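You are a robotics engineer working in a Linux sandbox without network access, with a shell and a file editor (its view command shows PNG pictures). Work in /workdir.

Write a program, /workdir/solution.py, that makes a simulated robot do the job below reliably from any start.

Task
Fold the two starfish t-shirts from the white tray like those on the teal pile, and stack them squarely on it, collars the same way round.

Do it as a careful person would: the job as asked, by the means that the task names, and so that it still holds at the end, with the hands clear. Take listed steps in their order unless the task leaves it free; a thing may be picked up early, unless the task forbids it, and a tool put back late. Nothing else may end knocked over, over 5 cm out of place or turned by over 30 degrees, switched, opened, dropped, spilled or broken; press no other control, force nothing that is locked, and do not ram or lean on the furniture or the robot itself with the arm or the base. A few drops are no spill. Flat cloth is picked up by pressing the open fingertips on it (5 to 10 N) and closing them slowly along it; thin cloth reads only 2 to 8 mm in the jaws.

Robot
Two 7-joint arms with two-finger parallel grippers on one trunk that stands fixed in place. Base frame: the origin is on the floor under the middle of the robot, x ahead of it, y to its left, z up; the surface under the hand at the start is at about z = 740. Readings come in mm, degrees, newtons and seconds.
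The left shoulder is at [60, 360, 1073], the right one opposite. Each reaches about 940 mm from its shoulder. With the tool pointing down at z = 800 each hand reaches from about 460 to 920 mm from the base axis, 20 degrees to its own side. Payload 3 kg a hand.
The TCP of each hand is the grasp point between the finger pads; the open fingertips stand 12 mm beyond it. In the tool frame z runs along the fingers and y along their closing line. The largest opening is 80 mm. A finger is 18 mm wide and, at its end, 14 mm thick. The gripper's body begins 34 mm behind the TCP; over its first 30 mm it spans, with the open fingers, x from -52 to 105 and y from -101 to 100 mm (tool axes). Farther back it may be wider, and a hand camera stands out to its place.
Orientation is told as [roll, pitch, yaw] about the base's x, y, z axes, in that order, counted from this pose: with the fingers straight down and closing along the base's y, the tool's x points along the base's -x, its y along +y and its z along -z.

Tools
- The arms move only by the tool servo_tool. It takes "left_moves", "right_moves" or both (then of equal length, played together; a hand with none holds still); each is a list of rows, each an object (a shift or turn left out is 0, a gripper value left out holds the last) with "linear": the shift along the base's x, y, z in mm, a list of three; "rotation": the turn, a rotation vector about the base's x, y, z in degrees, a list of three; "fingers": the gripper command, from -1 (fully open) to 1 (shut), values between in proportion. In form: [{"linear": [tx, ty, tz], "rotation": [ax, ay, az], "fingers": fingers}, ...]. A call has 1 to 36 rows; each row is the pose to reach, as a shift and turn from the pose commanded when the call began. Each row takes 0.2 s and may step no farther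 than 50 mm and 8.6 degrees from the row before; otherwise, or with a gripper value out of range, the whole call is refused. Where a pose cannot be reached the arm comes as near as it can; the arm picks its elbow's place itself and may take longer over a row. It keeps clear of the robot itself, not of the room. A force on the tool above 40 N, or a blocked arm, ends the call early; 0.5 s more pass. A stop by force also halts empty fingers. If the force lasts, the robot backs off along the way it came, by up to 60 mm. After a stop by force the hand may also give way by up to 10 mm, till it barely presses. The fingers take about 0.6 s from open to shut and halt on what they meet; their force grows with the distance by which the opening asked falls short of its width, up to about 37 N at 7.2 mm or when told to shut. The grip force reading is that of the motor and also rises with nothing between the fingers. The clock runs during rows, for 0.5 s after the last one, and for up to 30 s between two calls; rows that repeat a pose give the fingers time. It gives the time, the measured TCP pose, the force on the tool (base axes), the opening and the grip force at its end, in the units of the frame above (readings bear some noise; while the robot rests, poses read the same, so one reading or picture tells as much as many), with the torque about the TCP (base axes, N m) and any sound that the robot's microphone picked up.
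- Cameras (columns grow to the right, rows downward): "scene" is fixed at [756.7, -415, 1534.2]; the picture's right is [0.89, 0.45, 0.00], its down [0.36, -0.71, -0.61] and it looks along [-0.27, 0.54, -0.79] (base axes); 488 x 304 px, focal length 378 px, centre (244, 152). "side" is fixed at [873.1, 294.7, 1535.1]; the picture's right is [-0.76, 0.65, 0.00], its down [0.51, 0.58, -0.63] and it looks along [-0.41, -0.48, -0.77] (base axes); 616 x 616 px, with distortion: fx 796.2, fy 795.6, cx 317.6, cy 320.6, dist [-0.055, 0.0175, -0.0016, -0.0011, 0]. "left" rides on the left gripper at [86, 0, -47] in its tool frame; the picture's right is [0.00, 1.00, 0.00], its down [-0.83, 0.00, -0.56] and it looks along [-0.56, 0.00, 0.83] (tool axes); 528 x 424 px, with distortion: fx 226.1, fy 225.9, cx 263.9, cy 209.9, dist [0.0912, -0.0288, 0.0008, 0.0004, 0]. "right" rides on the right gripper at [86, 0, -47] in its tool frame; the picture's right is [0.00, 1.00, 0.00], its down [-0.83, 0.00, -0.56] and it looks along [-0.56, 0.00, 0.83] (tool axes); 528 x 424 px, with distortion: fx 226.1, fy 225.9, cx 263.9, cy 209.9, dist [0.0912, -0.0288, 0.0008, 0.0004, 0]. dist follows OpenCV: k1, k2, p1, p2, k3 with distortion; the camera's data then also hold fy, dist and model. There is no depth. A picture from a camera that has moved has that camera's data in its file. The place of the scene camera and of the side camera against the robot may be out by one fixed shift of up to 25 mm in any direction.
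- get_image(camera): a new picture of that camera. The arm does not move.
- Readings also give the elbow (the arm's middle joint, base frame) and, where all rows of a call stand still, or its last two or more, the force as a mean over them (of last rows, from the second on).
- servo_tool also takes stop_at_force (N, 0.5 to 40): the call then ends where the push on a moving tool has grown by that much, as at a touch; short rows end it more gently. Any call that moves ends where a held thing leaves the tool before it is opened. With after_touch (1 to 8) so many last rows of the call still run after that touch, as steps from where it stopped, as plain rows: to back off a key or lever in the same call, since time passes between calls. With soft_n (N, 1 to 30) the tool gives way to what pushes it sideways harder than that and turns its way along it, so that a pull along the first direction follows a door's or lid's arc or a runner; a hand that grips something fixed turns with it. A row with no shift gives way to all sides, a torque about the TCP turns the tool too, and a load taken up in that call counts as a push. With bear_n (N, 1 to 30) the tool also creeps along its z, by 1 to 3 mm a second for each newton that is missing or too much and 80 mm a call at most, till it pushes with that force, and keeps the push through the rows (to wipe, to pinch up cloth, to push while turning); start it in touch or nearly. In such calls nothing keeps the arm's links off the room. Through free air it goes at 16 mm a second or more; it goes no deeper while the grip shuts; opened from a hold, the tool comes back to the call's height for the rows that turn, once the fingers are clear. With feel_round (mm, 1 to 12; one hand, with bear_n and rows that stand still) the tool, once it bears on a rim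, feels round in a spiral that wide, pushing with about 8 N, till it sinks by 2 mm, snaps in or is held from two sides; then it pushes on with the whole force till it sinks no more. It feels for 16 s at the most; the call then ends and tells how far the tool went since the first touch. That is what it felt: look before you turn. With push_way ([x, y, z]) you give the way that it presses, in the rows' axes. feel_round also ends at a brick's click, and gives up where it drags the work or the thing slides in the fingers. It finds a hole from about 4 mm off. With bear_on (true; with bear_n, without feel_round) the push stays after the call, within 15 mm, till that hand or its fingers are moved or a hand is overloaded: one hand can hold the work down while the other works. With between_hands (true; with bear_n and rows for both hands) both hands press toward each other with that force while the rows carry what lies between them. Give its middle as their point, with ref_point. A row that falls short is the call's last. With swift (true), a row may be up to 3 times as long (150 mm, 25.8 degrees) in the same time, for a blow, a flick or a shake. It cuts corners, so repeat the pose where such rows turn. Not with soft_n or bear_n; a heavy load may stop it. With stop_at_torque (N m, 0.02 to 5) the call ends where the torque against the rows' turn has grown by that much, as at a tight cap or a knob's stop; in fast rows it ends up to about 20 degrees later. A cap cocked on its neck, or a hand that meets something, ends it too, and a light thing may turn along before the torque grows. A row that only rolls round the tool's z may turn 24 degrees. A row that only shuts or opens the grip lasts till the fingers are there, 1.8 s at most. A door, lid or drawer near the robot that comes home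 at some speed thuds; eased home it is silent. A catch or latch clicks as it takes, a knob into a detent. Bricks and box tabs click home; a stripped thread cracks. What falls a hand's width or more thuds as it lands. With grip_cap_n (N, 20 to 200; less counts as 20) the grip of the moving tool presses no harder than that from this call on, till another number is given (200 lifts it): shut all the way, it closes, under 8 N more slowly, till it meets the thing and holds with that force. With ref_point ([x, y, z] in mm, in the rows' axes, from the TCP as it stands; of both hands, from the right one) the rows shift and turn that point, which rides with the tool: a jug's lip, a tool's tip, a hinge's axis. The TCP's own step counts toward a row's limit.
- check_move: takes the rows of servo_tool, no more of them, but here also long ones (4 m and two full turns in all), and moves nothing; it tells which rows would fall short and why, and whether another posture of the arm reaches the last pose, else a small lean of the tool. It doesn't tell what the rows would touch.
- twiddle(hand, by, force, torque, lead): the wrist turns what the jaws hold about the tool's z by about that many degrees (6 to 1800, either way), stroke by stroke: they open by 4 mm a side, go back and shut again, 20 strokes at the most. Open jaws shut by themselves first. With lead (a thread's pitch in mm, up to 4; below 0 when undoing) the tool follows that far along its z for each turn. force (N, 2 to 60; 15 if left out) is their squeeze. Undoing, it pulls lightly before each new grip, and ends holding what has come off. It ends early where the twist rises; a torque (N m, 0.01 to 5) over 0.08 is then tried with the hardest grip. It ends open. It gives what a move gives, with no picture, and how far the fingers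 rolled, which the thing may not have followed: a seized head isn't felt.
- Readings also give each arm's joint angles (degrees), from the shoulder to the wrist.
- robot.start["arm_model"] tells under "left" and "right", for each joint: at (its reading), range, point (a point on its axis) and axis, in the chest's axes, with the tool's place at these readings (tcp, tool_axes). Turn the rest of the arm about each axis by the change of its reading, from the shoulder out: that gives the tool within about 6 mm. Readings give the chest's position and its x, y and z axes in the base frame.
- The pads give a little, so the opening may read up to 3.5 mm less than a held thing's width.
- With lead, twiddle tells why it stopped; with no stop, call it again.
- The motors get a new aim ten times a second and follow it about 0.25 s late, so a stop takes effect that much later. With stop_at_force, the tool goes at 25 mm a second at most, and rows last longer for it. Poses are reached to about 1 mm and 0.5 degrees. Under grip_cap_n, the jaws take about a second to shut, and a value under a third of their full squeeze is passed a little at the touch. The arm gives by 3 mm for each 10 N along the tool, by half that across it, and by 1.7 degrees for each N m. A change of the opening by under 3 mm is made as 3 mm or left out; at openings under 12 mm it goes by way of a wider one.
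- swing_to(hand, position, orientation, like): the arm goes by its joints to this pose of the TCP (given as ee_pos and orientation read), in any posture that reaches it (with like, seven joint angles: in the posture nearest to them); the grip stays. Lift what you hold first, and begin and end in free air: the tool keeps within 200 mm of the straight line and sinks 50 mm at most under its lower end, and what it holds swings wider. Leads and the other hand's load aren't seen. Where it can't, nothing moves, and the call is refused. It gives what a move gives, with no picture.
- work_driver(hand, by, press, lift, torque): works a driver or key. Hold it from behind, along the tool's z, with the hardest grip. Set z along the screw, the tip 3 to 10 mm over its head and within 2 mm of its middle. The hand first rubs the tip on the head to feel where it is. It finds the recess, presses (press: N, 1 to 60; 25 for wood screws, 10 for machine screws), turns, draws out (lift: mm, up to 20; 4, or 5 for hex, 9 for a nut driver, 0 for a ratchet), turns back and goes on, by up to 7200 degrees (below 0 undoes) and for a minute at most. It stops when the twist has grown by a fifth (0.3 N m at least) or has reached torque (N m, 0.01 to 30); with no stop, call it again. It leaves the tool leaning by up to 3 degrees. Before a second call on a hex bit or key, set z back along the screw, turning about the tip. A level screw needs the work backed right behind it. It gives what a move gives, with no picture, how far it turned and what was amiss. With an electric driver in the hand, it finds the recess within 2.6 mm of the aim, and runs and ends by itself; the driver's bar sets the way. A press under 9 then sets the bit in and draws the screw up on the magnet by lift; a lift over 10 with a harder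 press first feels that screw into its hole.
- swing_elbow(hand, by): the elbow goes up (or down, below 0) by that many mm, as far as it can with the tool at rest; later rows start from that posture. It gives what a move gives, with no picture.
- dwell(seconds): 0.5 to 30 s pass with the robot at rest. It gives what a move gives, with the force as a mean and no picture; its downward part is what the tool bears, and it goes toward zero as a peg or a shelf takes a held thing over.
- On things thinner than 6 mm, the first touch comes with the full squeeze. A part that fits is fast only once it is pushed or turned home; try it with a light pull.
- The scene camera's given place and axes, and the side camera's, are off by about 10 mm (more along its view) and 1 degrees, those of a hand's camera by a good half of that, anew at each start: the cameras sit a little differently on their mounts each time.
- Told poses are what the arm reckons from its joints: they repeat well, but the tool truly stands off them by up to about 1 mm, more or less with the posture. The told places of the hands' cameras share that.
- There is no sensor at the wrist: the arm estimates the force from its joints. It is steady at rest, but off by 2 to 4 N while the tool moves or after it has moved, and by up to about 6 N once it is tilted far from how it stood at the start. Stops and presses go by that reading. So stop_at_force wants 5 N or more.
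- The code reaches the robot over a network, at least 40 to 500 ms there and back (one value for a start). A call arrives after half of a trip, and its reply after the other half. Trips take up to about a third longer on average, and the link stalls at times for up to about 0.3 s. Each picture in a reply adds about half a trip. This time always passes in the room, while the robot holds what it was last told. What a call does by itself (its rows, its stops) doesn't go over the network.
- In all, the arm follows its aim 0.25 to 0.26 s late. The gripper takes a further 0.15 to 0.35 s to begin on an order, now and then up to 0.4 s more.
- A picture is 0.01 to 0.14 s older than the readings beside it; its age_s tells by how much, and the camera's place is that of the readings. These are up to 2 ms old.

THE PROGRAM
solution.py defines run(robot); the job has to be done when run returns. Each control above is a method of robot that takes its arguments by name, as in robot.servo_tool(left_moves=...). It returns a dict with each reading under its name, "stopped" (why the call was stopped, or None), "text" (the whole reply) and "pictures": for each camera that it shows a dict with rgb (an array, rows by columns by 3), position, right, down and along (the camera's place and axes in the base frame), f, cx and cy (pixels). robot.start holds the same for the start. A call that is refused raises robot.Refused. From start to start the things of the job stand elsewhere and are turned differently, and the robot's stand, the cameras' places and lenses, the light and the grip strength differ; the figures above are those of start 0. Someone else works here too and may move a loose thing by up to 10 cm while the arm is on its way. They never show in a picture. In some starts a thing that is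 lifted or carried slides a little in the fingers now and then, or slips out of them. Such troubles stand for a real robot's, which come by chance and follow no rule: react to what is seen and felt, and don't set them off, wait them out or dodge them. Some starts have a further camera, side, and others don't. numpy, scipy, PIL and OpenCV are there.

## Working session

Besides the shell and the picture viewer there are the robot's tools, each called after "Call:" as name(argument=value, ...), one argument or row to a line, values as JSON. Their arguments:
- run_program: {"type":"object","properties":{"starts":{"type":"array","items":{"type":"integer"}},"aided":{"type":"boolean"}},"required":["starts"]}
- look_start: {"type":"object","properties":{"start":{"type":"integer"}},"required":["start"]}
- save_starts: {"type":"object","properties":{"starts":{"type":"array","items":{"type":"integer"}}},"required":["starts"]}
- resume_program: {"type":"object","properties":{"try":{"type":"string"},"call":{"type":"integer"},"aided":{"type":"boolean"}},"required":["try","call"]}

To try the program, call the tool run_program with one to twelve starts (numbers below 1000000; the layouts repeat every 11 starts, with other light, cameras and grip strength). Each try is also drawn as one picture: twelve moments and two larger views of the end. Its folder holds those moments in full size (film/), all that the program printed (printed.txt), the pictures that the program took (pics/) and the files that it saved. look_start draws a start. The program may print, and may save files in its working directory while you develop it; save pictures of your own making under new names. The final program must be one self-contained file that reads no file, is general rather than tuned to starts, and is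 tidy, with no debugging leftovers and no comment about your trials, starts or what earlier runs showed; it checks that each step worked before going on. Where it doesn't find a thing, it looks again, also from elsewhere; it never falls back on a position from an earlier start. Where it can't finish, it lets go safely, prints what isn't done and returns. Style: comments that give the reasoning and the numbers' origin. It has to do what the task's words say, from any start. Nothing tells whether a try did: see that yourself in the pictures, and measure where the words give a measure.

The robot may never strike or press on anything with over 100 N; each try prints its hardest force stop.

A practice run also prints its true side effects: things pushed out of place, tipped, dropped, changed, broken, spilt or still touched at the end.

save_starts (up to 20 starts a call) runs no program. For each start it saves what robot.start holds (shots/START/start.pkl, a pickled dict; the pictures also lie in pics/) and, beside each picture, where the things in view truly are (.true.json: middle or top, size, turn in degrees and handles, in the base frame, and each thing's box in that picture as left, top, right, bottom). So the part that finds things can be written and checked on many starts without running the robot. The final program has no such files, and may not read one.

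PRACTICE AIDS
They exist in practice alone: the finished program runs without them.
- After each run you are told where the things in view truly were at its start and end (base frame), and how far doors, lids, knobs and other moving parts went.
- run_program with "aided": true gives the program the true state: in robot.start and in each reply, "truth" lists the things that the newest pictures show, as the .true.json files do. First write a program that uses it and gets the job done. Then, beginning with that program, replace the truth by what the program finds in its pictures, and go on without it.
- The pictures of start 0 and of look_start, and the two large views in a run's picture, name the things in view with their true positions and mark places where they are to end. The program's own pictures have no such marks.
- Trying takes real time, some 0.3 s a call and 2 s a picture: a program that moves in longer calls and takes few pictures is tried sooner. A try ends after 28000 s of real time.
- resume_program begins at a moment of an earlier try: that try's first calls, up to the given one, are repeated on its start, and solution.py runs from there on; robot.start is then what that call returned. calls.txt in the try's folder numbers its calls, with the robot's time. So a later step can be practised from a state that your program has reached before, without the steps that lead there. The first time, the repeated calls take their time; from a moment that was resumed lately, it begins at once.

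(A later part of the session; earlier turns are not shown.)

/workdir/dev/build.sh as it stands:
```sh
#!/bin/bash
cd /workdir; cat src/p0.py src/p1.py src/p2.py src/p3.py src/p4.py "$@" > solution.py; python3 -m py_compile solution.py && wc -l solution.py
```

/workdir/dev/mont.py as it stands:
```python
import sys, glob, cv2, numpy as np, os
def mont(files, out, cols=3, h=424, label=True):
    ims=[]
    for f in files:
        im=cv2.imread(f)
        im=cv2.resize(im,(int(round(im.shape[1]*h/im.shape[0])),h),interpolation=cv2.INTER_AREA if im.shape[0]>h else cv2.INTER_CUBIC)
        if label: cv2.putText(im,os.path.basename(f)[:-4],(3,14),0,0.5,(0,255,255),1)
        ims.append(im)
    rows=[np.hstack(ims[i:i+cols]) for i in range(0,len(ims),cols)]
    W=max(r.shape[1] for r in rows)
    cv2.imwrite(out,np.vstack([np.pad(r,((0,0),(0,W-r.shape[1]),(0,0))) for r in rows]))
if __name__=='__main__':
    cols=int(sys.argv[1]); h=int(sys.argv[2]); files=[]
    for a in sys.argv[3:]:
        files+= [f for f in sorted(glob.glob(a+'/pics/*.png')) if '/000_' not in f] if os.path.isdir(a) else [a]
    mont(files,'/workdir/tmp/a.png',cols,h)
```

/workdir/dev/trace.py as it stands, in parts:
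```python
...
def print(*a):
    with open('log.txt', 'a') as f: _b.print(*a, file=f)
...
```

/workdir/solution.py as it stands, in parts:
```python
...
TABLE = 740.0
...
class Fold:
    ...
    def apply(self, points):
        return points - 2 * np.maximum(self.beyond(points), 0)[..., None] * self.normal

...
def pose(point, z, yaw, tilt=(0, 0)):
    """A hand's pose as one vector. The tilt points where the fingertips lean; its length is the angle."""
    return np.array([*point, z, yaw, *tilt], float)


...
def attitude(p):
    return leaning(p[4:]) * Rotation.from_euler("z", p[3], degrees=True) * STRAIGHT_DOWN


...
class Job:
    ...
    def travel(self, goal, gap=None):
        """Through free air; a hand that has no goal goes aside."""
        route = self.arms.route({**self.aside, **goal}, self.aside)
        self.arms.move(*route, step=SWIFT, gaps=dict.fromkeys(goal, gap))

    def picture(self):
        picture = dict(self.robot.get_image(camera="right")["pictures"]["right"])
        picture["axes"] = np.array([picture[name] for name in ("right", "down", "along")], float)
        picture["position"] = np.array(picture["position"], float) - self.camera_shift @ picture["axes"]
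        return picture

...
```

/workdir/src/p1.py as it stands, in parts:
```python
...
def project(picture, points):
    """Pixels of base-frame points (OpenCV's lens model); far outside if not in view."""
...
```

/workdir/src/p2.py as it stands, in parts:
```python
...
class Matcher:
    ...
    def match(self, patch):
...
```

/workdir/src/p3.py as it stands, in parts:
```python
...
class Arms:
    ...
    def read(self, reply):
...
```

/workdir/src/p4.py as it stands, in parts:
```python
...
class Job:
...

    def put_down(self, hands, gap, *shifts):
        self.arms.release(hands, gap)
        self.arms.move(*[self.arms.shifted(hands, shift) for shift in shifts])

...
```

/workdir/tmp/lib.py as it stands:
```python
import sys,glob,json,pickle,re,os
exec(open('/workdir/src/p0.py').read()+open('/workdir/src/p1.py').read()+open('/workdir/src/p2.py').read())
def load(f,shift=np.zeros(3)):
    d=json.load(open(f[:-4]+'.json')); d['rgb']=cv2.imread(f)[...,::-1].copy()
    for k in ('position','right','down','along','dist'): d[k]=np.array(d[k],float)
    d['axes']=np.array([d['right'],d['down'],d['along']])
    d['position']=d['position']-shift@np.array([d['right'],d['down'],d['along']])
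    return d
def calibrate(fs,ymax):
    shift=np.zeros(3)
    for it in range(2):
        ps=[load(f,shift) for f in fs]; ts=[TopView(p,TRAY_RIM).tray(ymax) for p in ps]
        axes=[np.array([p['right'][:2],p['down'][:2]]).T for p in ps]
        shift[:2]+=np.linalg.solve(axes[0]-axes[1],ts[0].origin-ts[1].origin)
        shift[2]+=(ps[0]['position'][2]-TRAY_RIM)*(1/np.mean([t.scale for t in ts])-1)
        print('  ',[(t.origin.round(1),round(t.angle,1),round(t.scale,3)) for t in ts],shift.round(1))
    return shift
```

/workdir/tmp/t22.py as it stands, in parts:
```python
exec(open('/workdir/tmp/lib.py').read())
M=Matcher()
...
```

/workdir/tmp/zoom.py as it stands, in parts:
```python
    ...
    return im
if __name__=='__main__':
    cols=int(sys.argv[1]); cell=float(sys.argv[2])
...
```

```bash
cd /workdir; cat > dev/w5.py <<'E'
REAL = 6300
def _neat(self, p):
    return p.printed and p.fill > 0.88 and p.overhang < 22 and abs(p.width - 180) < 28 and abs(p.length - 196) < 28
Job.is_neat = _neat
_dr = Job.draw_onto_pile
def _d(self, packet):
    _dr(self, packet)
    c = self.pile.origin
    self.travel({'right': pose(c + (0, 170), TABLE + 190, -90, (0, -8))}, gap=80)
    cv2.imwrite(f'side{len(self.stacked)}.png', self.picture()['rgb'][..., ::-1])
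Job.draw_onto_pile = _d
E
dev/build.sh dev/trace.py dev/w5.py; python3 - <<'E'
import sys; sys.path.insert(0,'/workdir')
import solution as S, numpy as np
p=S.pose((450,-680),930,-90,(0,-8)); R=S.attitude(p); print(p[:3]+R.apply(S.CAMERA), R.apply((-.56,0,.83)))
p=S.pose((450,-730),930,90,(0,-8)); R=S.attitude(p); print(p[:3]+R.apply(S.CAMERA), R.apply((-.56,0,.83)))
E
```

```text
1205 solution.py
[ 450.         -588.29581034  964.57371255] [ 1.05020159e-16 -6.70063792e-01 -7.43985561e-01]
[ 450.         -808.62191817  988.51148591] [ 8.19830315e-17  4.39036445e-01 -8.99859434e-01]
```

Call:
run_program(
  starts=[38,39,40,41,42,43,44,45,46,47,48,49],
  aided=true,
)

```text
start 38: the program ran to its end; ended at 1024 s after 456 calls; force stops 0; side effects: tee orange is still touched; picture: runs/023_start38/film.png
truly, at the start (base frame, mm): orange t-shirt middle [391.0, -185.0, 780.0], its own corners (two of the hem, then the upper outer ends) [[460.0, -137.0, 751.0], [380.0, -153.0, 746.0], [299.0, -148.0, 746.0], [449.0, -246.0, 751.0]], the middle of its top edge [329.0, -248.0, 755.0], 19% lying open; blue t-shirt middle [780.0, -72.0, 770.0], its own corners (two of the hem, then the upper outer ends) [[827.0, -49.0, 742.0], [815.0, -109.0, 741.0], [794.0, -151.0, 741.0], [749.0, -42.0, 741.0]], the middle of its top edge [794.0, -129.0, 768.0], 20% lying open; t-shirt tray middle [469.0, -148.0, 762.0], turned -69.0 degrees; blue gift tray middle [608.0, 340.0, 755.0], turned -90.0 degrees
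truly, at the end (base frame, mm): orange t-shirt middle [445.0, -210.0, 753.0], its own corners (two of the hem, then the upper outer ends) [[358.0, -249.0, 752.0], [359.0, -170.0, 756.0], [431.0, -228.0, 749.0], [412.0, -201.0, 745.0]], the middle of its top edge [435.0, -193.0, 768.0], 25% lying open; blue t-shirt middle [456.0, -843.0, 793.0], its own corners (two of the hem, then the upper outer ends) [[546.0, -841.0, 787.0], [542.0, -891.0, 790.0], [468.0, -823.0, 792.0], [486.0, -865.0, 786.0]], the middle of its top edge [540.0, -859.0, 786.0], 26% lying open; blue gift tray middle [608.0, 340.0, 755.0], turned -90.0 degrees; t-shirt tray middle [888.0, -429.0, 762.0], turned -180.0 degrees
end 1023.7 6314

start 39: the program ran to its end; ended at 438 s after 196 calls; force stops 0; side effects: none; picture: runs/023_start39/film.png
truly, at the start (base frame, mm): orange t-shirt middle [358.0, -49.0, 780.0], its own corners (two of the hem, then the upper outer ends) [[442.0, -41.0, 751.0], [364.0, -16.0, 746.0], [296.0, 28.0, 747.0], [379.0, -131.0, 751.0]], the middle of its top edge [273.0, -74.0, 755.0], 19% lying open; blue t-shirt middle [791.0, 50.0, 770.0], its own corners (two of the hem, then the upper outer ends) [[839.0, 69.0, 742.0], [823.0, 10.0, 741.0], [799.0, -31.0, 741.0], [761.0, 81.0, 741.0]], the middle of its top edge [801.0, -8.0, 768.0], 20% lying open; blue gift tray middle [608.0, 440.0, 755.0], turned -90.0 degrees; t-shirt tray middle [444.0, -56.0, 762.0], turned -99.0 degrees
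truly, at the end (base frame, mm): orange t-shirt middle [879.0, -235.0, 777.0], its own corners (two of the hem, then the upper outer ends) [[903.0, -322.0, 750.0], [916.0, -240.0, 746.0], [947.0, -158.0, 748.0], [803.0, -273.0, 751.0]], the middle of its top edge [843.0, -159.0, 754.0], 19% lying open; blue t-shirt middle [337.0, 87.0, 753.0], its own corners (two of the hem, then the upper outer ends) [[521.0, 146.0, 747.0], [334.0, 217.0, 694.0], [314.0, -73.0, 747.0], [269.0, 149.0, 717.0]], the middle of its top edge [246.0, -27.0, 742.0], 39% lying open; blue gift tray middle [608.0, 440.0, 755.0], turned -90.0 degrees
end 438.3 2519

start 40: the program ran to its end; ended at 811 s after 344 calls; force stops 0; side effects: none; picture: runs/023_start40/film.png
truly, at the start (base frame, mm): orange t-shirt middle [397.0, -104.0, 780.0], its own corners (two of the hem, then the upper outer ends) [[481.0, -91.0, 751.0], [401.0, -70.0, 746.0], [330.0, -30.0, 747.0], [423.0, -184.0, 751.0]], the middle of its top edge [314.0, -134.0, 755.0], 19% lying open; blue t-shirt middle [812.0, -108.0, 770.0], its own corners (two of the hem, then the upper outer ends) [[856.0, -79.0, 742.0], [853.0, -140.0, 741.0], [838.0, -184.0, 741.0], [777.0, -82.0, 741.0]], the middle of its top edge [834.0, -162.0, 768.0], 20% lying open; blue gift tray middle [608.0, 340.0, 755.0], turned -90.0 degrees; t-shirt tray middle [484.0, -105.0, 762.0], turned -95.0 degrees
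truly, at the end (base frame, mm): orange t-shirt middle [442.0, -861.0, 821.0], its own corners (two of the hem, then the upper outer ends) [[519.0, -809.0, 789.0], [524.0, -862.0, 792.0], [457.0, -852.0, 824.0], [433.0, -856.0, 814.0]], the middle of its top edge [501.0, -828.0, 793.0], 24% lying open; blue t-shirt middle [421.0, -871.0, 795.0], its own corners (two of the hem, then the upper outer ends) [[426.0, -829.0, 808.0], [460.0, -894.0, 815.0], [434.0, -854.0, 789.0], [451.0, -874.0, 785.0]], the middle of its top edge [448.0, -864.0, 804.0], 21% lying open; t-shirt tray middle [487.0, -98.0, 762.0], turned -96.0 degrees; blue gift tray middle [608.0, 340.0, 755.0], turned -90.0 degrees
end 811.2 5205

start 41: the program ran to its end; ended at 674 s after 326 calls; force stops 0; side effects: none; picture: runs/023_start41/film.png
truly, at the start (base frame, mm): orange t-shirt middle [379.0, -319.0, 780.0], its own corners (two of the hem, then the upper outer ends) [[454.0, -281.0, 751.0], [373.0, -286.0, 746.0], [293.0, -269.0, 747.0], [428.0, -388.0, 751.0]], the middle of its top edge [309.0, -373.0, 755.0], 19% lying open; blue t-shirt middle [801.0, -167.0, 770.0], its own corners (two of the hem, then the upper outer ends) [[845.0, -139.0, 742.0], [841.0, -200.0, 741.0], [826.0, -244.0, 741.0], [766.0, -142.0, 741.0]], the middle of its top edge [823.0, -222.0, 768.0], 20% lying open; blue gift tray middle [608.0, 240.0, 755.0], turned -90.0 degrees; t-shirt tray middle [461.0, -294.0, 762.0], turned -78.0 degrees
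truly, at the end (base frame, mm): orange t-shirt middle [561.0, -670.0, 754.0], its own corners (two of the hem, then the upper outer ends) [[505.0, -598.0, 755.0], [581.0, -580.0, 754.0], [547.0, -661.0, 754.0], [529.0, -695.0, 747.0]], the middle of its top edge [536.0, -587.0, 746.0], 26% lying open; blue t-shirt middle [437.0, -965.0, 794.0], its own corners (two of the hem, then the upper outer ends) [[534.0, -922.0, 793.0], [537.0, -974.0, 793.0], [450.0, -948.0, 798.0], [434.0, -969.0, 793.0]], the middle of its top edge [508.0, -956.0, 786.0], 27% lying open; blue gift tray middle [608.0, 240.0, 755.0], turned -90.0 degrees; t-shirt tray middle [888.0, -525.0, 762.0], turned 180.0 degrees
end 673.5 4635

start 42: the program ran to its end; ended at 713 s after 333 calls; force stops 0; side effects: none; picture: runs/023_start42/film.png
truly, at the start (base frame, mm): orange t-shirt middle [373.0, 3.0, 780.0], its own corners (two of the hem, then the upper outer ends) [[457.0, 14.0, 751.0], [378.0, 36.0, 746.0], [307.0, 77.0, 747.0], [398.0, -78.0, 751.0]], the middle of its top edge [289.0, -26.0, 755.0], 19% lying open; blue t-shirt middle [786.0, 53.0, 770.0], its own corners (two of the hem, then the upper outer ends) [[834.0, 73.0, 742.0], [820.0, 13.0, 741.0], [798.0, -27.0, 741.0], [756.0, 83.0, 741.0]], the middle of its top edge [798.0, -5.0, 768.0], 20% lying open; t-shirt tray middle [460.0, 0.0, 762.0], turned -96.0 degrees; blue gift tray middle [608.0, 440.0, 755.0], turned -90.0 degrees
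truly, at the end (base frame, mm): orange t-shirt middle [475.0, -734.0, 821.0], its own corners (two of the hem, then the upper outer ends) [[540.0, -661.0, 789.0], [540.0, -730.0, 788.0], [496.0, -726.0, 819.0], [483.0, -725.0, 812.0]], the middle of its top edge [543.0, -705.0, 798.0], 22% lying open; blue t-shirt middle [440.0, -734.0, 798.0], its own corners (two of the hem, then the upper outer ends) [[447.0, -694.0, 819.0], [459.0, -770.0, 814.0], [454.0, -721.0, 793.0], [424.0, -714.0, 799.0]], the middle of its top edge [447.0, -717.0, 813.0], 19% lying open; t-shirt tray middle [459.0, 4.0, 762.0], turned -96.0 degrees; folded teal t-shirt middle [451.0, -729.0, 770.0], turned -67.0 degrees; blue gift tray middle [608.0, 440.0, 755.0], turned -90.0 degrees; folded teal t-shirt middle [451.0, -724.0, 750.0], turned -68.0 degrees
end 713.4 4853

start 43: the program ran to its end; ended at 864 s after 385 calls; force stops 0; side effects: none; picture: runs/023_start43/film.png
truly, at the start (base frame, mm): orange t-shirt middle [371.0, -201.0, 780.0], its own corners (two of the hem, then the upper outer ends) [[452.0, -175.0, 751.0], [370.0, -168.0, 746.0], [293.0, -140.0, 747.0], [410.0, -277.0, 751.0]], the middle of its top edge [294.0, -245.0, 755.0], 19% lying open; blue t-shirt middle [800.0, -137.0, 770.0], its own corners (two of the hem, then the upper outer ends) [[841.0, -104.0, 742.0], [843.0, -166.0, 741.0], [831.0, -211.0, 741.0], [763.0, -114.0, 741.0]], the middle of its top edge [826.0, -189.0, 768.0], 20% lying open; t-shirt tray middle [457.0, -188.0, 762.0], turned -86.0 degrees; blue gift tray middle [608.0, 290.0, 755.0], turned -90.0 degrees
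truly, at the end (base frame, mm): orange t-shirt middle [483.0, -894.0, 818.0], its own corners (two of the hem, then the upper outer ends) [[556.0, -843.0, 771.0], [578.0, -914.0, 774.0], [487.0, -879.0, 826.0], [517.0, -888.0, 786.0]], the middle of its top edge [551.0, -894.0, 787.0], 22% lying open; blue t-shirt middle [445.0, -894.0, 796.0], its own corners (two of the hem, then the upper outer ends) [[479.0, -857.0, 808.0], [481.0, -939.0, 815.0], [448.0, -868.0, 797.0], [483.0, -883.0, 795.0]], the middle of its top edge [438.0, -899.0, 806.0], 21% lying open; blue gift tray middle [608.0, 290.0, 755.0], turned -90.0 degrees; t-shirt tray middle [461.0, -181.0, 762.0], turned -86.0 degrees
end 864.2 6189

start 44: the program ran to its end; ended at 974 s after 395 calls; force stops 0; side effects: tee orange is still touched; picture: runs/023_start44/film.png
truly, at the start (base frame, mm): orange t-shirt middle [366.0, -182.0, 780.0], its own corners (two of the hem, then the upper outer ends) [[451.0, -178.0, 751.0], [374.0, -150.0, 746.0], [308.0, -102.0, 747.0], [383.0, -265.0, 751.0]], the middle of its top edge [281.0, -203.0, 755.0], 19% lying open; blue t-shirt middle [805.0, -101.0, 770.0], its own corners (two of the hem, then the upper outer ends) [[844.0, -67.0, 742.0], [849.0, -128.0, 741.0], [840.0, -174.0, 741.0], [767.0, -81.0, 741.0]], the middle of its top edge [834.0, -152.0, 768.0], 20% lying open; t-shirt tray middle [452.0, -193.0, 762.0], turned -102.0 degrees; blue gift tray middle [608.0, 340.0, 755.0], turned -90.0 degrees
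truly, at the end (base frame, mm): orange t-shirt middle [491.0, -200.0, 744.0], its own corners (two of the hem, then the upper outer ends) [[297.0, -349.0, 748.0], [299.0, -69.0, 748.0], [595.0, -66.0, 741.0], [574.0, -351.0, 741.0]], the middle of its top edge [665.0, -197.0, 742.0], 92% lying open; blue t-shirt middle [485.0, -889.0, 795.0], its own corners (two of the hem, then the upper outer ends) [[547.0, -850.0, 791.0], [566.0, -895.0, 789.0], [497.0, -867.0, 802.0], [497.0, -895.0, 793.0]], the middle of its top edge [567.0, -858.0, 784.0], 25% lying open; t-shirt tray middle [889.0, -430.0, 762.0], turned 180.0 degrees; blue gift tray middle [608.0, 340.0, 755.0], turned -90.0 degrees
end 973.6 6302

start 45: the program ran to its end; ended at 895 s after 381 calls; force stops 0; side effects: tee orange is still touched; picture: runs/023_start45/film.png
truly, at the start (base frame, mm): orange t-shirt middle [398.0, -178.0, 780.0], its own corners (two of the hem, then the upper outer ends) [[483.0, -176.0, 751.0], [407.0, -146.0, 746.0], [341.0, -97.0, 747.0], [414.0, -261.0, 751.0]], the middle of its top edge [312.0, -197.0, 755.0], 19% lying open; blue t-shirt middle [809.0, -132.0, 770.0], its own corners (two of the hem, then the upper outer ends) [[854.0, -106.0, 742.0], [847.0, -167.0, 741.0], [829.0, -210.0, 741.0], [775.0, -105.0, 741.0]], the middle of its top edge [828.0, -188.0, 768.0], 20% lying open; t-shirt tray middle [484.0, -190.0, 762.0], turned -102.0 degrees; blue gift tray middle [608.0, 290.0, 755.0], turned -90.0 degrees
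truly, at the end (base frame, mm): orange t-shirt middle [575.0, -160.0, 745.0], its own corners (two of the hem, then the upper outer ends) [[443.0, -347.0, 758.0], [691.0, -338.0, 758.0], [759.0, -63.0, 755.0], [363.0, -65.0, 750.0]], the middle of its top edge [584.0, 1.0, 740.0], 87% lying open; blue t-shirt middle [408.0, -936.0, 796.0], its own corners (two of the hem, then the upper outer ends) [[473.0, -872.0, 791.0], [503.0, -945.0, 790.0], [399.0, -916.0, 802.0], [395.0, -927.0, 794.0]], the middle of its top edge [479.0, -905.0, 787.0], 26% lying open; blue gift tray middle [608.0, 290.0, 755.0], turned -90.0 degrees
end 894.5 6308

start 46: the program ran to its end; ended at 962 s after 412 calls; force stops 0; side effects: tee tray was pushed out of place; tee orange is still touched; picture: runs/023_start46/film.png
truly, at the start (base frame, mm): orange t-shirt middle [392.0, -329.0, 780.0], its own corners (two of the hem, then the upper outer ends) [[467.0, -291.0, 751.0], [385.0, -296.0, 746.0], [305.0, -280.0, 747.0], [441.0, -397.0, 751.0]], the middle of its top edge [322.0, -383.0, 755.0], 19% lying open; blue t-shirt middle [827.0, -184.0, 770.0], its own corners (two of the hem, then the upper outer ends) [[877.0, -169.0, 742.0], [857.0, -227.0, 741.0], [830.0, -265.0, 741.0], [800.0, -151.0, 741.0]], the middle of its top edge [833.0, -243.0, 768.0], 20% lying open; t-shirt tray middle [474.0, -303.0, 762.0], turned -77.0 degrees; blue gift tray middle [608.0, 240.0, 755.0], turned -90.0 degrees
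truly, at the end (base frame, mm): orange t-shirt middle [505.0, -234.0, 745.0], its own corners (two of the hem, then the upper outer ends) [[304.0, -356.0, 750.0], [310.0, -79.0, 742.0], [584.0, -86.0, 741.0], [597.0, -370.0, 741.0]], the middle of its top edge [670.0, -243.0, 742.0], 88% lying open; blue t-shirt middle [413.0, -980.0, 795.0], its own corners (two of the hem, then the upper outer ends) [[507.0, -941.0, 791.0], [501.0, -1002.0, 795.0], [411.0, -969.0, 789.0], [425.0, -970.0, 793.0]], the middle of its top edge [491.0, -979.0, 786.0], 26% lying open; t-shirt tray middle [889.0, -525.0, 762.0], turned -180.0 degrees; blue gift tray middle [608.0, 240.0, 755.0], turned -90.0 degrees
end 962.4 6324

start 47: the program ran to its end; ended at 919 s after 416 calls; force stops 0; side effects: none; picture: runs/023_start47/film.png
truly, at the start (base frame, mm): orange t-shirt middle [383.0, -241.0, 780.0], its own corners (two of the hem, then the upper outer ends) [[467.0, -236.0, 751.0], [390.0, -208.0, 746.0], [323.0, -162.0, 746.0], [401.0, -324.0, 751.0]], the middle of its top edge [297.0, -264.0, 755.0], 19% lying open; blue t-shirt middle [818.0, -176.0, 770.0], its own corners (two of the hem, then the upper outer ends) [[870.0, -172.0, 742.0], [837.0, -224.0, 741.0], [802.0, -255.0, 741.0], [799.0, -136.0, 741.0]], the middle of its top edge [810.0, -234.0, 768.0], 20% lying open; t-shirt tray middle [469.0, -250.0, 762.0], turned -101.0 degrees
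truly, at the end (base frame, mm): orange t-shirt middle [431.0, -948.0, 824.0], its own corners (two of the hem, then the upper outer ends) [[513.0, -982.0, 801.0], [473.0, -1013.0, 819.0], [451.0, -939.0, 831.0], [431.0, -961.0, 827.0]], the middle of its top edge [490.0, -995.0, 807.0], 23% lying open; blue t-shirt middle [431.0, -943.0, 796.0], its own corners (two of the hem, then the upper outer ends) [[455.0, -935.0, 819.0], [435.0, -997.0, 820.0], [452.0, -940.0, 795.0], [442.0, -932.0, 788.0]], the middle of its top edge [428.0, -950.0, 810.0], 20% lying open; blue gift tray middle [608.0, 240.0, 755.0], turned -90.0 degrees; t-shirt tray middle [470.0, -244.0, 762.0], turned -100.0 degrees
end 919.0 6248

start 48: the program ran to its end; ended at 952 s after 408 calls; force stops 0; side effects: tee orange is still touched; picture: runs/023_start48/film.png
truly, at the start (base frame, mm): orange t-shirt middle [363.0, -38.0, 780.0], its own corners (two of the hem, then the upper outer ends) [[440.0, -4.0, 751.0], [359.0, -5.0, 746.0], [280.0, 16.0, 747.0], [409.0, -109.0, 751.0]], the middle of its top edge [290.0, -88.0, 755.0], 19% lying open; blue t-shirt middle [791.0, 48.0, 770.0], its own corners (two of the hem, then the upper outer ends) [[839.0, 67.0, 742.0], [823.0, 8.0, 741.0], [799.0, -32.0, 741.0], [762.0, 81.0, 741.0]], the middle of its top edge [800.0, -10.0, 768.0], 20% lying open; t-shirt tray middle [447.0, -17.0, 762.0], turned -80.0 degrees; blue gift tray middle [608.0, 440.0, 755.0], turned -90.0 degrees
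truly, at the end (base frame, mm): orange t-shirt middle [349.0, 117.0, 757.0], its own corners (two of the hem, then the upper outer ends) [[509.0, 157.0, 819.0], [323.0, 202.0, 736.0], [312.0, 68.0, 786.0], [280.0, 172.0, 683.0]], the middle of its top edge [277.0, 20.0, 744.0], 31% lying open; blue t-shirt middle [485.0, -780.0, 794.0], its own corners (two of the hem, then the upper outer ends) [[563.0, -781.0, 786.0], [553.0, -837.0, 781.0], [507.0, -771.0, 793.0], [516.0, -793.0, 789.0]], the middle of its top edge [572.0, -792.0, 782.0], 26% lying open; blue gift tray middle [608.0, 440.0, 755.0], turned -90.0 degrees; t-shirt tray middle [888.0, -327.0, 762.0], turned 180.0 degrees
end 951.5 6305

start 49: the program ran to its end; ended at 952 s after 399 calls; force stops 0; side effects: tee orange is still touched; picture: runs/023_start49/film.png
truly, at the start (base frame, mm): orange t-shirt middle [391.0, -185.0, 780.0], its own corners (two of the hem, then the upper outer ends) [[460.0, -137.0, 751.0], [380.0, -153.0, 746.0], [299.0, -148.0, 746.0], [449.0, -246.0, 751.0]], the middle of its top edge [329.0, -248.0, 755.0], 19% lying open; blue t-shirt middle [780.0, -72.0, 770.0], its own corners (two of the hem, then the upper outer ends) [[827.0, -49.0, 742.0], [815.0, -109.0, 741.0], [794.0, -151.0, 741.0], [749.0, -42.0, 741.0]], the middle of its top edge [794.0, -129.0, 768.0], 20% lying open; blue gift tray middle [608.0, 340.0, 755.0], turned -90.0 degrees; t-shirt tray middle [469.0, -148.0, 762.0], turned -69.0 degrees
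truly, at the end (base frame, mm): orange t-shirt middle [514.0, -77.0, 807.0], its own corners (two of the hem, then the upper outer ends) [[439.0, -127.0, 752.0], [545.0, -255.0, 743.0], [496.0, -149.0, 741.0], [500.0, -32.0, 985.0]], the middle of its top edge [414.0, -7.0, 835.0], 33% lying open; blue t-shirt middle [450.0, -844.0, 797.0], its own corners (two of the hem, then the upper outer ends) [[520.0, -827.0, 790.0], [528.0, -892.0, 789.0], [469.0, -822.0, 803.0], [453.0, -838.0, 789.0]], the middle of its top edge [535.0, -841.0, 786.0], 25% lying open; folded teal t-shirt middle [456.0, -842.0, 770.0], turned -94.0 degrees; folded teal t-shirt middle [458.0, -840.0, 750.0], turned -95.0 degrees; blue gift tray middle [608.0, 340.0, 755.0], turned -90.0 degrees
end 952.2 6314
```

```bash
cd /workdir; for s in 38 39 40 41 42 43; do echo == $s; grep -E "Setback|letting|PACKET|BODY|FLAT|Not done" runs/023_start$s/log.txt | grep -v "PACKET.*1[0-7][0-9]x1[0-7]" | cut -c1-150 | awk '/FLAT False/{n++; next} {if(n) print "  (" n " not flat)"; n=0; print}' | sed 's/^ *//' | grep -v "^BODY True.*\[\[-1[2-5][0-9].*\], \[1[2-5][0-9]"; done
```

```text
== 38
Setback: the left hand is empty
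PACKET at [ 493. -321.] ang=-27.0 233x165 fill=0.924 over=11 printed=False
Setback: the left hand is empty
PACKET at [ 493. -322.] ang=-26.3 232x166 fill=0.911 over=9 printed=False
(6 not flat)
Setback: the blue shirt doesn't lie flat
PACKET at [ 567. -207.] ang=1.5 382x252 fill=0.904 over=27 printed=False
(6 not flat)
FLAT True ov=0.978 s=0.989 at [ 547. -208.] ang=0 [2, 5, 3, 9, 3, 14] [2, 3]
BODY True [ 340. -198.] -0.1 [[-148, -144, -143, -143, -183, -207, -175], [88, 90, 89, 87, 87, 85, 85]] top 382
BODY True [ 336. -204.] 0.2 [[-82, -83, -83, -83, -83, -85, -88], [82, 83, 83, 83, 85, 85, 82]] top 382
PACKET at [ 456. -842.] ang=-4.5 171x185 fill=0.945 over=1 printed=True
PACKET at [ 460. -842.] ang=-4.2 166x187 fill=0.972 over=2 printed=True
PACKET at [ 459. -842.] ang=-4.2 167x188 fill=0.967 over=1 printed=True
PACKET at [ 901. -337.] ang=7.8 172x190 fill=0.853 over=-0 printed=True
Setback: the orange shirt isn't folded neatly
PACKET at [ 460. -842.] ang=-3.5 166x187 fill=0.963 over=2 printed=True
PACKET at [ 901. -336.] ang=8.2 172x190 fill=0.854 over=-0 printed=True
Setback: the orange shirt isn't folded neatly
(2 not flat)
FLAT True ov=0.965 s=0.978 at [ 544. -199.] ang=3 [5, 5, 6, 11, 3, 5] [5, 9]
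BODY True [ 340. -199.] 1.2 [[-142, -141, -140, -139, -182, -209, -168], [86, 87, 84, 85, 84, 85, 86]] top 375
BODY True [ 335. -212.] 1.4 [[-89, -86, -87, -87, -86, -87, -88], [85, 88, 87, 86, 86, 85, 84]] top 380
PACKET at [ 460. -842.] ang=-4.0 167x187 fill=0.973 over=2 printed=True
PACKET at [ 441. -209.] ang=-177.8 180x169 fill=0.983 over=0 printed=True
== 39
Setback: the left hand is empty
PACKET at [ 505. -247.] ang=-33.1 193x197 fill=0.937 over=8 printed=False
(8 not flat)
Setback: stopped in row 15 (right hand): the held thing left the tool; the commanded pose is now the measured one
PACKET at [350.  82.] ang=139.5 337x204 fill=0.830 over=21 printed=True
Setback: a hand fell short of its aim
PACKET at [350.  83.] ang=139.4 337x205 fill=0.832 over=21 printed=True
Setback: a hand fell short of its aim
PACKET at [350.  83.] ang=140.0 338x205 fill=0.826 over=19 printed=True
Setback: a hand fell short of its aim
Not done: 5 tries to fold and stack failed
== 40
(2 not flat)
FLAT True ov=0.962 s=0.985 at [ 544. -204.] ang=2 [6, 5, 8, 9, 3, 4] [7, 5]
BODY True [ 337. -206.] 3.1 [[-142, -143, -142, -142, -195, -222, -164], [86, 87, 87, 86, 86, 87, 88]] top 384
BODY True [ 338. -204.] 0.3 [[-82, -80, -80, -83, -83, -85, -85], [80, 80, 82, 81, 81, 83, 83]] top 383
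PACKET at [ 443. -860.] ang=22.7 171x186 fill=0.942 over=1 printed=True
PACKET at [ 427. -204.] ang=-179.0 168x191 fill=0.964 over=1 printed=True
PACKET at [ 444. -865.] ang=20.4 169x185 fill=0.964 over=3 printed=True
(2 not flat)
FLAT True ov=0.969 s=0.984 at [ 545. -201.] ang=1 [6, 3, 6, 7, 5, 5] [4, 2]
BODY True [ 336. -199.] 1.4 [[-136, -143, -142, -141, -189, -222, -169], [83, 85, 84, 87, 90, 90, 91]] top 381
BODY True [ 336. -209.] 1.4 [[-81, -81, -80, -81, -84, -86, -89], [77, 80, 80, 81, 82, 81, 79]] top 383
Setback: the right hand is empty
PACKET at [ 594. -206.] ang=-0.9 168x243 fill=0.975 over=0 printed=False
Setback: the left hand is empty
PACKET at [ 600. -205.] ang=-0.7 166x242 fill=0.980 over=1 printed=False
Setback: the left hand is empty
PACKET at [ 598. -201.] ang=0.7 166x246 fill=0.980 over=1 printed=False
(1 not flat)
FLAT True ov=0.978 s=0.988 at [ 545. -197.] ang=2 [4, 2, 4, 8, 3, 3] [5, 2]
BODY True [ 335. -197.] 2.8 [[-141, -143, -144, -146, -199, -225, -165], [86, 87, 89, 88, 90, 89, 89]] top 385
BODY True [ 331. -205.] 3.8 [[-81, -83, -86, -85, -85, -86, -89], [82, 82, 85, 86, 86, 85, 84]] top 386
PACKET at [ 444. -866.] ang=20.4 170x186 fill=0.961 over=2 printed=True
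PACKET at [ 432. -198.] ang=179.1 178x190 fill=0.966 over=0 printed=True
== 41
(2 not flat)
FLAT True ov=0.980 s=0.980 at [ 547. -216.] ang=1 [7, 4, 7, 3, 3, 4] [1, 2]
BODY True [ 340. -213.] 0.7 [[-138, -138, -139, -140, -192, -227, -177], [82, 82, 83, 85, 84, 85, 85]] top 381
BODY True [ 340. -222.] 0.0 [[-82, -82, -82, -84, -86, -90, -92], [80, 82, 82, 82, 80, 78, 74]] top 380
PACKET at [ 434. -958.] ang=9.1 172x186 fill=0.940 over=0 printed=True
PACKET at [ 436. -221.] ang=-179.3 172x185 fill=0.964 over=-1 printed=True
PACKET at [ 442. -964.] ang=8.1 166x195 fill=0.941 over=3 printed=True
Setback: stopped in row 14 (left hand): the held thing left the tool; the commanded pose is now the measured one
PACKET at [ 355. -391.] ang=-124.9 285x191 fill=0.780 over=13 printed=True
(3 not flat)
FLAT True ov=0.967 s=0.966 at [ 543. -211.] ang=2 [3, 4, 4, 4, 4, 21] [3, 10]
BODY True [ 336. -210.] 1.1 [[-129, -132, -132, -133, -174, -183, -150], [71, 73, 78, 79, 78, 75, 76]] top 377
BODY True [ 333. -219.] 1.0 [[-78, -78, -81, -84, -83, -82, -83], [77, 78, 83, 84, 83, 80, 81]] top 376
PACKET at [ 442. -964.] ang=7.9 166x195 fill=0.944 over=3 printed=True
PACKET at [ 418. -220.] ang=-179.4 174x182 fill=0.948 over=2 printed=True
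Setback: a hand fell short of its aim
Setback: a hand fell short of its aim
Setback: a hand fell short of its aim
Setback: a hand fell short of its aim
Not done: 5 tries to fold and stack failed
== 42
(3 not flat)
FLAT True ov=0.975 s=0.983 at [ 545. -121.] ang=-2 [8, 4, 10, 4, 3, 9] [4, 5]
BODY True [ 336. -103.] -2.4 [[-143, -143, -142, -142, -190, -210, -182], [86, 86, 86, 86, 86, 86, 84]] top 385
BODY True [ 334. -106.] -2.2 [[-85, -85, -85, -85, -85, -83, -83], [84, 84, 85, 85, 85, 83, 83]] top 387
PACKET at [ 451. -731.] ang=23.1 170x185 fill=0.944 over=2 printed=True
PACKET at [ 463. -728.] ang=30.9 171x184 fill=0.911 over=5 printed=True
PACKET at [ 462. -730.] ang=31.7 170x188 fill=0.897 over=6 printed=True
PACKET at [ 903. -231.] ang=10.2 174x192 fill=0.853 over=0 printed=True
Setback: the orange shirt isn't folded neatly
PACKET at [ 463. -728.] ang=30.7 170x185 fill=0.910 over=5 printed=True
PACKET at [ 901. -231.] ang=11.0 175x193 fill=0.848 over=0 printed=True
Setback: the orange shirt isn't folded neatly
PACKET at [ 463. -728.] ang=30.5 170x185 fill=0.913 over=5 printed=True
PACKET at [ 903. -232.] ang=7.4 174x190 fill=0.861 over=1 printed=True
Setback: the orange shirt isn't folded neatly
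(4 not flat)
FLAT True ov=0.966 s=0.973 at [ 541. -122.] ang=-1 [4, 2, 11, 9, 2, 17] [6, 5]
BODY True [ 334. -115.] 0.7 [[-138, -138, -141, -140, -190, -207, -159], [82, 82, 83, 85, 84, 83, 81]] top 381
BODY True [ 334. -124.] 1.5 [[-79, -82, -82, -83, -80, -82, -81], [81, 82, 83, 83, 82, 81, 79]] top 379
PACKET at [ 463. -728.] ang=31.8 170x185 fill=0.905 over=6 printed=True
PACKET at [ 476. -737.] ang=29.0 153x183 fill=0.887 over=1 printed=True
== 43
(1 not flat)
FLAT True ov=0.979 s=0.987 at [ 546. -180.] ang=-1 [2, 4, 2, 4, 3, 5] [4, 3]
BODY True [ 334. -168.] 0.1 [[-140, -138, -138, -140, -198, -230, -182], [82, 82, 84, 84, 84, 82, 80]] top 386
BODY True [ 334. -176.] -0.6 [[-80, -78, -81, -83, -84, -88, -89], [76, 80, 81, 83, 82, 78, 77]] top 384
Setback: stopped in row 4 (right hand): the held thing left the tool; the commanded pose is now the measured one
PACKET at [ 618. -176.] ang=1.2 168x214 fill=0.968 over=0 printed=False
(2 not flat)
FLAT True ov=0.974 s=0.980 at [ 546. -175.] ang=3 [2, 2, 7, 10, 5, 3] [4, 7]
BODY True [ 339. -167.] -0.7 [[-147, -144, -145, -145, -182, -212, -189], [90, 90, 89, 89, 90, 88, 89]] top 377
BODY True [ 334. -171.] -0.5 [[-83, -83, -86, -88, -89, -89, -93], [81, 85, 86, 88, 87, 87, 86]] top 382
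PACKET at [ 464. -891.] ang=16.6 172x185 fill=0.942 over=1 printed=True
PACKET at [ 422. -175.] ang=178.3 184x174 fill=0.955 over=-0 printed=True
PACKET at [ 473. -890.] ang=24.6 177x194 fill=0.894 over=6 printed=True
(2 not flat)
FLAT True ov=0.968 s=0.973 at [ 545. -169.] ang=2 [8, 3, 8, 9, 5, 13] [7, 7]
BODY True [ 340. -161.] -0.3 [[-137, -139, -136, -134, -178, -200, -163], [81, 81, 80, 78, 80, 80, 81]] top 372
BODY True [ 338. -173.] 1.1 [[-84, -82, -79, -80, -77, -80, -83], [83, 82, 81, 78, 81, 80, 81]] top 377
PACKET at [ 472. -890.] ang=24.1 177x194 fill=0.896 over=7 printed=True
```

```bash
cd /workdir; for s in 44 45 46 47 48 49; do echo == $s; grep -E "Setback|letting|PACKET|BODY|FLAT|Not done" runs/023_start$s/log.txt | grep -v "PACKET.*1[0-7][0-9]x1[0-7]" | cut -c1-150 | awk '/FLAT False/{n++; next} {if(n) print "  (" n " not flat)"; n=0; print}' | sed 's/^ *//' | grep -v "^BODY True" | cut -c1-75; done; python3 dev/mont.py 5 300 runs/023_start*/side*.png; ls runs/023_start*/side*.png | cut -c15- | tr '\n' ' '
```

```text
== 44
(1 not flat)
FLAT True ov=0.977 s=0.980 at [ 546. -205.] ang=0 [3, 2, 4, 3, 3, 9] [6, 2]
PACKET at [ 480. -885.] ang=16.0 172x186 fill=0.943 over=1 printed=True
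PACKET at [ 486. -890.] ang=16.3 170x186 fill=0.940 over=0 printed=True
Setback: the right hand is empty
PACKET at [392. -19.] ang=-24.2 212x235 fill=0.879 over=7 printed=True
(7 not flat)
Setback: the orange shirt doesn't lie flat
PACKET at [ 544. -202.] ang=-0.8 340x247 fill=0.895 over=6 printed=False
== 45
(9 not flat)
FLAT True ov=0.976 s=0.984 at [ 545. -166.] ang=0 [7, 8, 4, 2, 6, 7] [3, 2]
PACKET at [ 413. -931.] ang=17.5 173x188 fill=0.941 over=0 printed=True
PACKET at [ 434. -161.] ang=178.1 190x191 fill=0.931 over=-0 printed=True
PACKET at [ 415. -935.] ang=27.6 182x184 fill=0.907 over=7 printed=True
== 46
(1 not flat)
FLAT True ov=0.972 s=0.984 at [ 542. -229.] ang=-2 [4, 3, 9, 7, 3, 6] [5, 3
PACKET at [ 407. -977.] ang=5.6 173x186 fill=0.945 over=0 printed=True
PACKET at [ 418. -983.] ang=7.0 172x188 fill=0.933 over=4 printed=True
(8 not flat)
Setback: the left hand is empty
PACKET at [ 476. -408.] ang=-8.2 145x363 fill=0.803 over=20 printed=False
Setback: the right hand is empty
PACKET at [384.  -4.] ang=131.9 251x192 fill=0.818 over=2 printed=True
Setback: stopped in row 15 (left hand): the held thing left the tool; the c
PACKET at [ 331. -417.] ang=-125.3 302x241 fill=0.754 over=25 printed=True
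== 47
(2 not flat)
FLAT True ov=0.977 s=0.983 at [ 549. -236.] ang=-4 [4, 3, 8, 4, 3, 15] [4, 
BODY False [ 343. -214.] -2.2 [[-91, -90, -94, -94, -94, -96, -96], [73, 75
Setback: a side isn't folded straight
PACKET at [ 586. -238.] ang=-5.4 169x263 fill=0.959 over=2 printed=False
(3 not flat)
FLAT True ov=0.975 s=0.986 at [ 545. -221.] ang=1 [3, 3, 6, 10, 4, 13] [2, 
PACKET at [ 442. -950.] ang=-33.4 171x185 fill=0.941 over=1 printed=True
PACKET at [ 452. -958.] ang=-35.6 169x191 fill=0.946 over=-0 printed=True
PACKET at [ 453. -957.] ang=-35.5 170x191 fill=0.945 over=-0 printed=True
PACKET at [ 900. -433.] ang=6.5 171x189 fill=0.863 over=0 printed=True
Setback: the orange shirt isn't folded neatly
(2 not flat)
FLAT True ov=0.958 s=0.977 at [ 545. -222.] ang=3 [8, 4, 10, 13, 4, 8] [7, 
Setback: the right hand is empty
PACKET at [ 568. -272.] ang=-8.5 280x274 fill=0.946 over=23 printed=False
(3 not flat)
FLAT True ov=0.977 s=0.976 at [ 545. -213.] ang=0 [6, 3, 7, 3, 4, 4] [8, 4]
PACKET at [ 451. -958.] ang=-35.7 169x190 fill=0.946 over=-1 printed=True
PACKET at [ 426. -209.] ang=179.3 172x187 fill=0.970 over=0 printed=True
== 48
(1 not flat)
FLAT True ov=0.979 s=0.993 at [ 546. -131.] ang=-2 [6, 5, 3, 5, 4, 3] [4, 3
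PACKET at [ 473. -778.] ang=-14.8 171x185 fill=0.946 over=1 printed=True
PACKET at [ 434. -127.] ang=170.0 180x168 fill=0.968 over=0 printed=True
PACKET at [ 486. -784.] ang=-10.9 175x197 fill=0.895 over=2 printed=True
(6 not flat)
Setback: the right hand is empty
PACKET at [523. -17.] ang=4.2 305x133 fill=0.912 over=9 printed=False
(7 not flat)
Setback: stopped in row 17 (right hand): the held thing left the tool; the 
== 49
Setback: the left hand is empty
PACKET at [ 491. -327.] ang=-25.5 221x166 fill=0.909 over=14 printed=False
(5 not flat)
Setback: the blue shirt doesn't lie flat
PACKET at [ 523. -207.] ang=-3.4 273x277 fill=0.934 over=3 printed=False
(7 not flat)
FLAT True ov=0.958 s=0.967 at [ 548. -208.] ang=-3 [1, 6, 3, 4, 6, 14] [4, 
PACKET at [ 456. -842.] ang=-4.1 171x186 fill=0.948 over=1 printed=True
PACKET at [ 423. -187.] ang=173.6 186x192 fill=0.932 over=4 printed=True
PACKET at [ 452. -843.] ang=0.8 174x182 fill=0.936 over=2 printed=True
38/side0.png 40/side0.png 40/side1.png 41/side0.png 42/side0.png 42/side1.png 43/side0.png 43/side1.png 44/side0.png 45/side0.png 46/side0.png 47/side0.png 47/side1.png 48/side0.png 49/side0.png 
```

View /workdir/tmp/a.png

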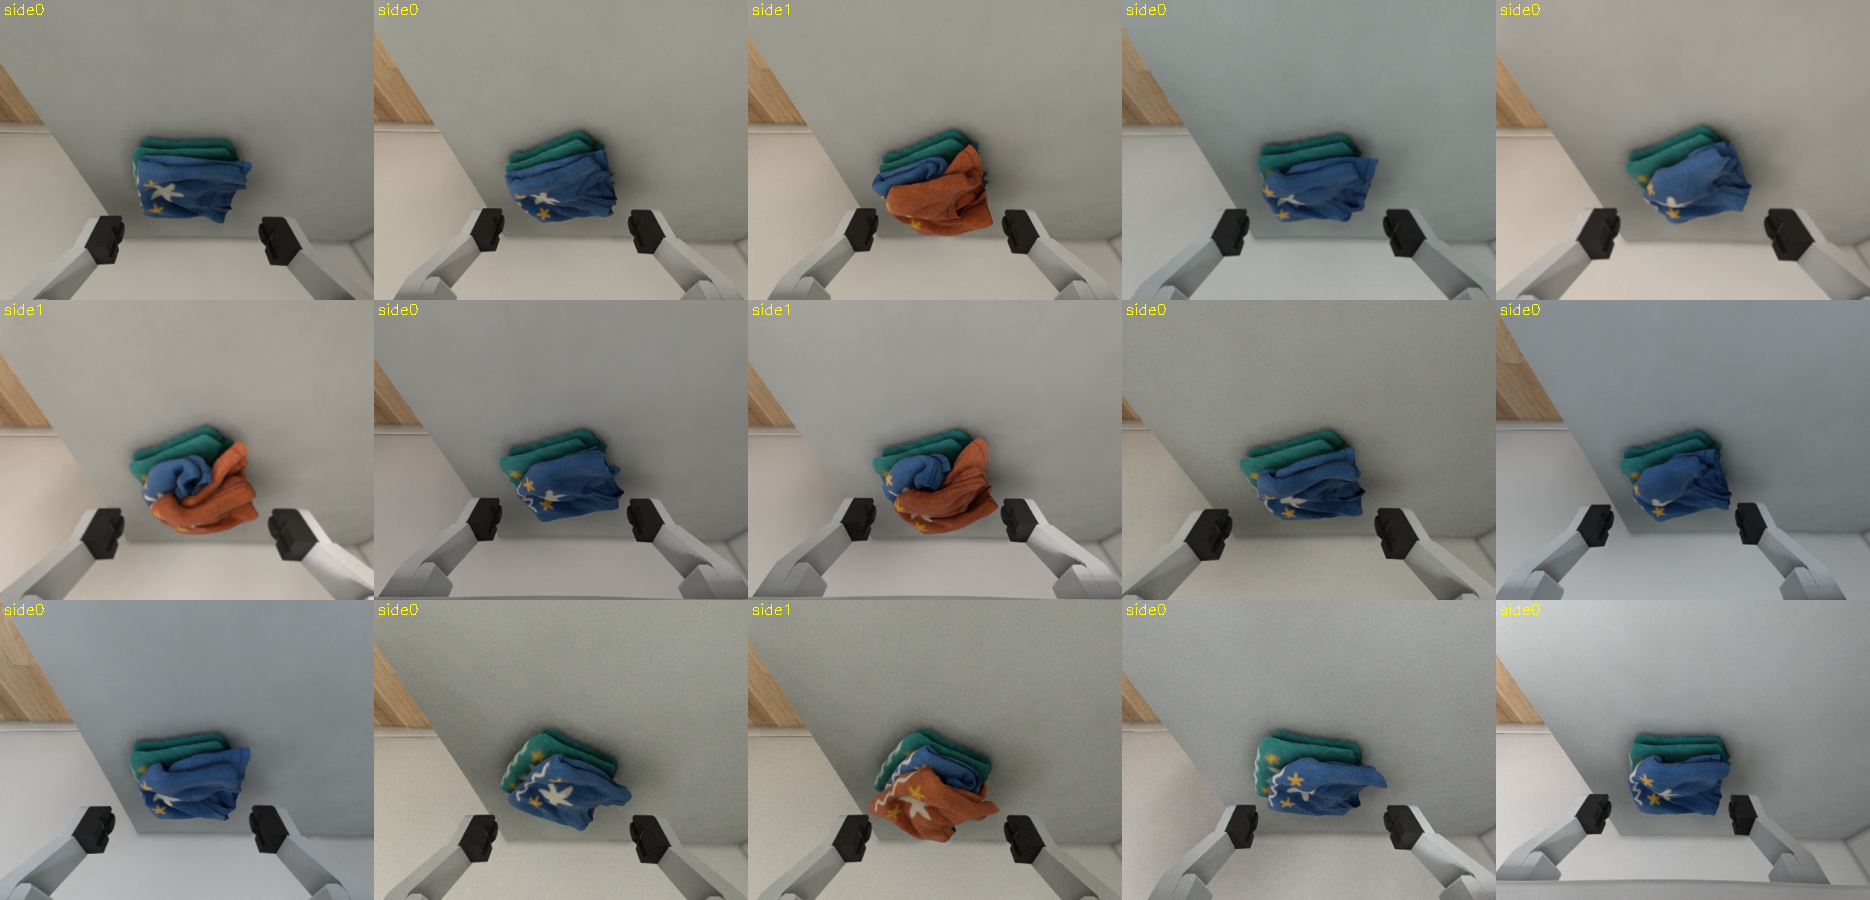

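```bash
cd /workdir; cat > tmp/pk.py <<'E'
import sys,re,glob,pickle
exec(open('/workdir/tmp/lib.py').read())
def crop(f,c,z,half=150,cell=1.15):
    d=pickle.load(open(f,'rb')); pic=d['pic']
    x,y=np.meshgrid(np.arange(c[0]+half,c[0]-half,-cell),np.arange(c[1]+half,c[1]-half,-cell),indexing='ij')
    im=cv2.remap(pic['rgb'],project(pic,np.stack([x,y,np.full_like(x,z)],-1)),None,cv2.INTER_CUBIC)[...,::-1]
    im=np.clip(im.astype(float)*(150/np.median(im[:20])),0,255).astype(np.uint8).copy()
    o=next((o for o in d['truth'] or [] if o['name'].startswith(d['colour']+' t-')),None)
    cv2.putText(im,f.split('/')[-2][-2:]+' '+f[-7:-4]+(f" top={o['top_z']:.0f}" if o else ''),(3,14),0,.45,(0,255,255),1)
    return im,d
def sheet(ims,cols):
    ims=ims+[np.zeros_like(ims[0])]*(-len(ims)%cols); h=min(i.shape[0] for i in ims); w=min(i.shape[1] for i in ims)
    cv2.imwrite('/workdir/tmp/a.png',np.vstack([np.hstack([i[:h,:w] for i in ims[k:k+cols]]) for k in range(0,len(ims),cols)]))
if __name__=='__main__':
    ims=[]
    for lf in sorted(glob.glob(f'runs/{sys.argv[1]}_*/log.txt')):
        L=open(lf).read().split('\n'); last=None; want=False
        for i,l in enumerate(L):
            m=re.match(r'  VIEW (\d+) (\w+) .* at \[(.*?)\]',l)
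            if m:
                last=(lf[:-7]+f'v{int(m[1]):03d}.pkl',np.array(m[3].split(),float))
                if want and m[2]!='teal':
                    ims.append(crop(*last,pickle.load(open(last[0],'rb'))['plane'])[0]); want=False
            if 'draw_onto_pile' in l and 'n=' in l and not want and 'put_down' not in l and last and last[1][1]>-500:
                ims.append(crop(*last,756)[0]); want=True
    sheet(ims,7+1)
E
python3 tmp/pk.py 023
```

```text
(no output)
```

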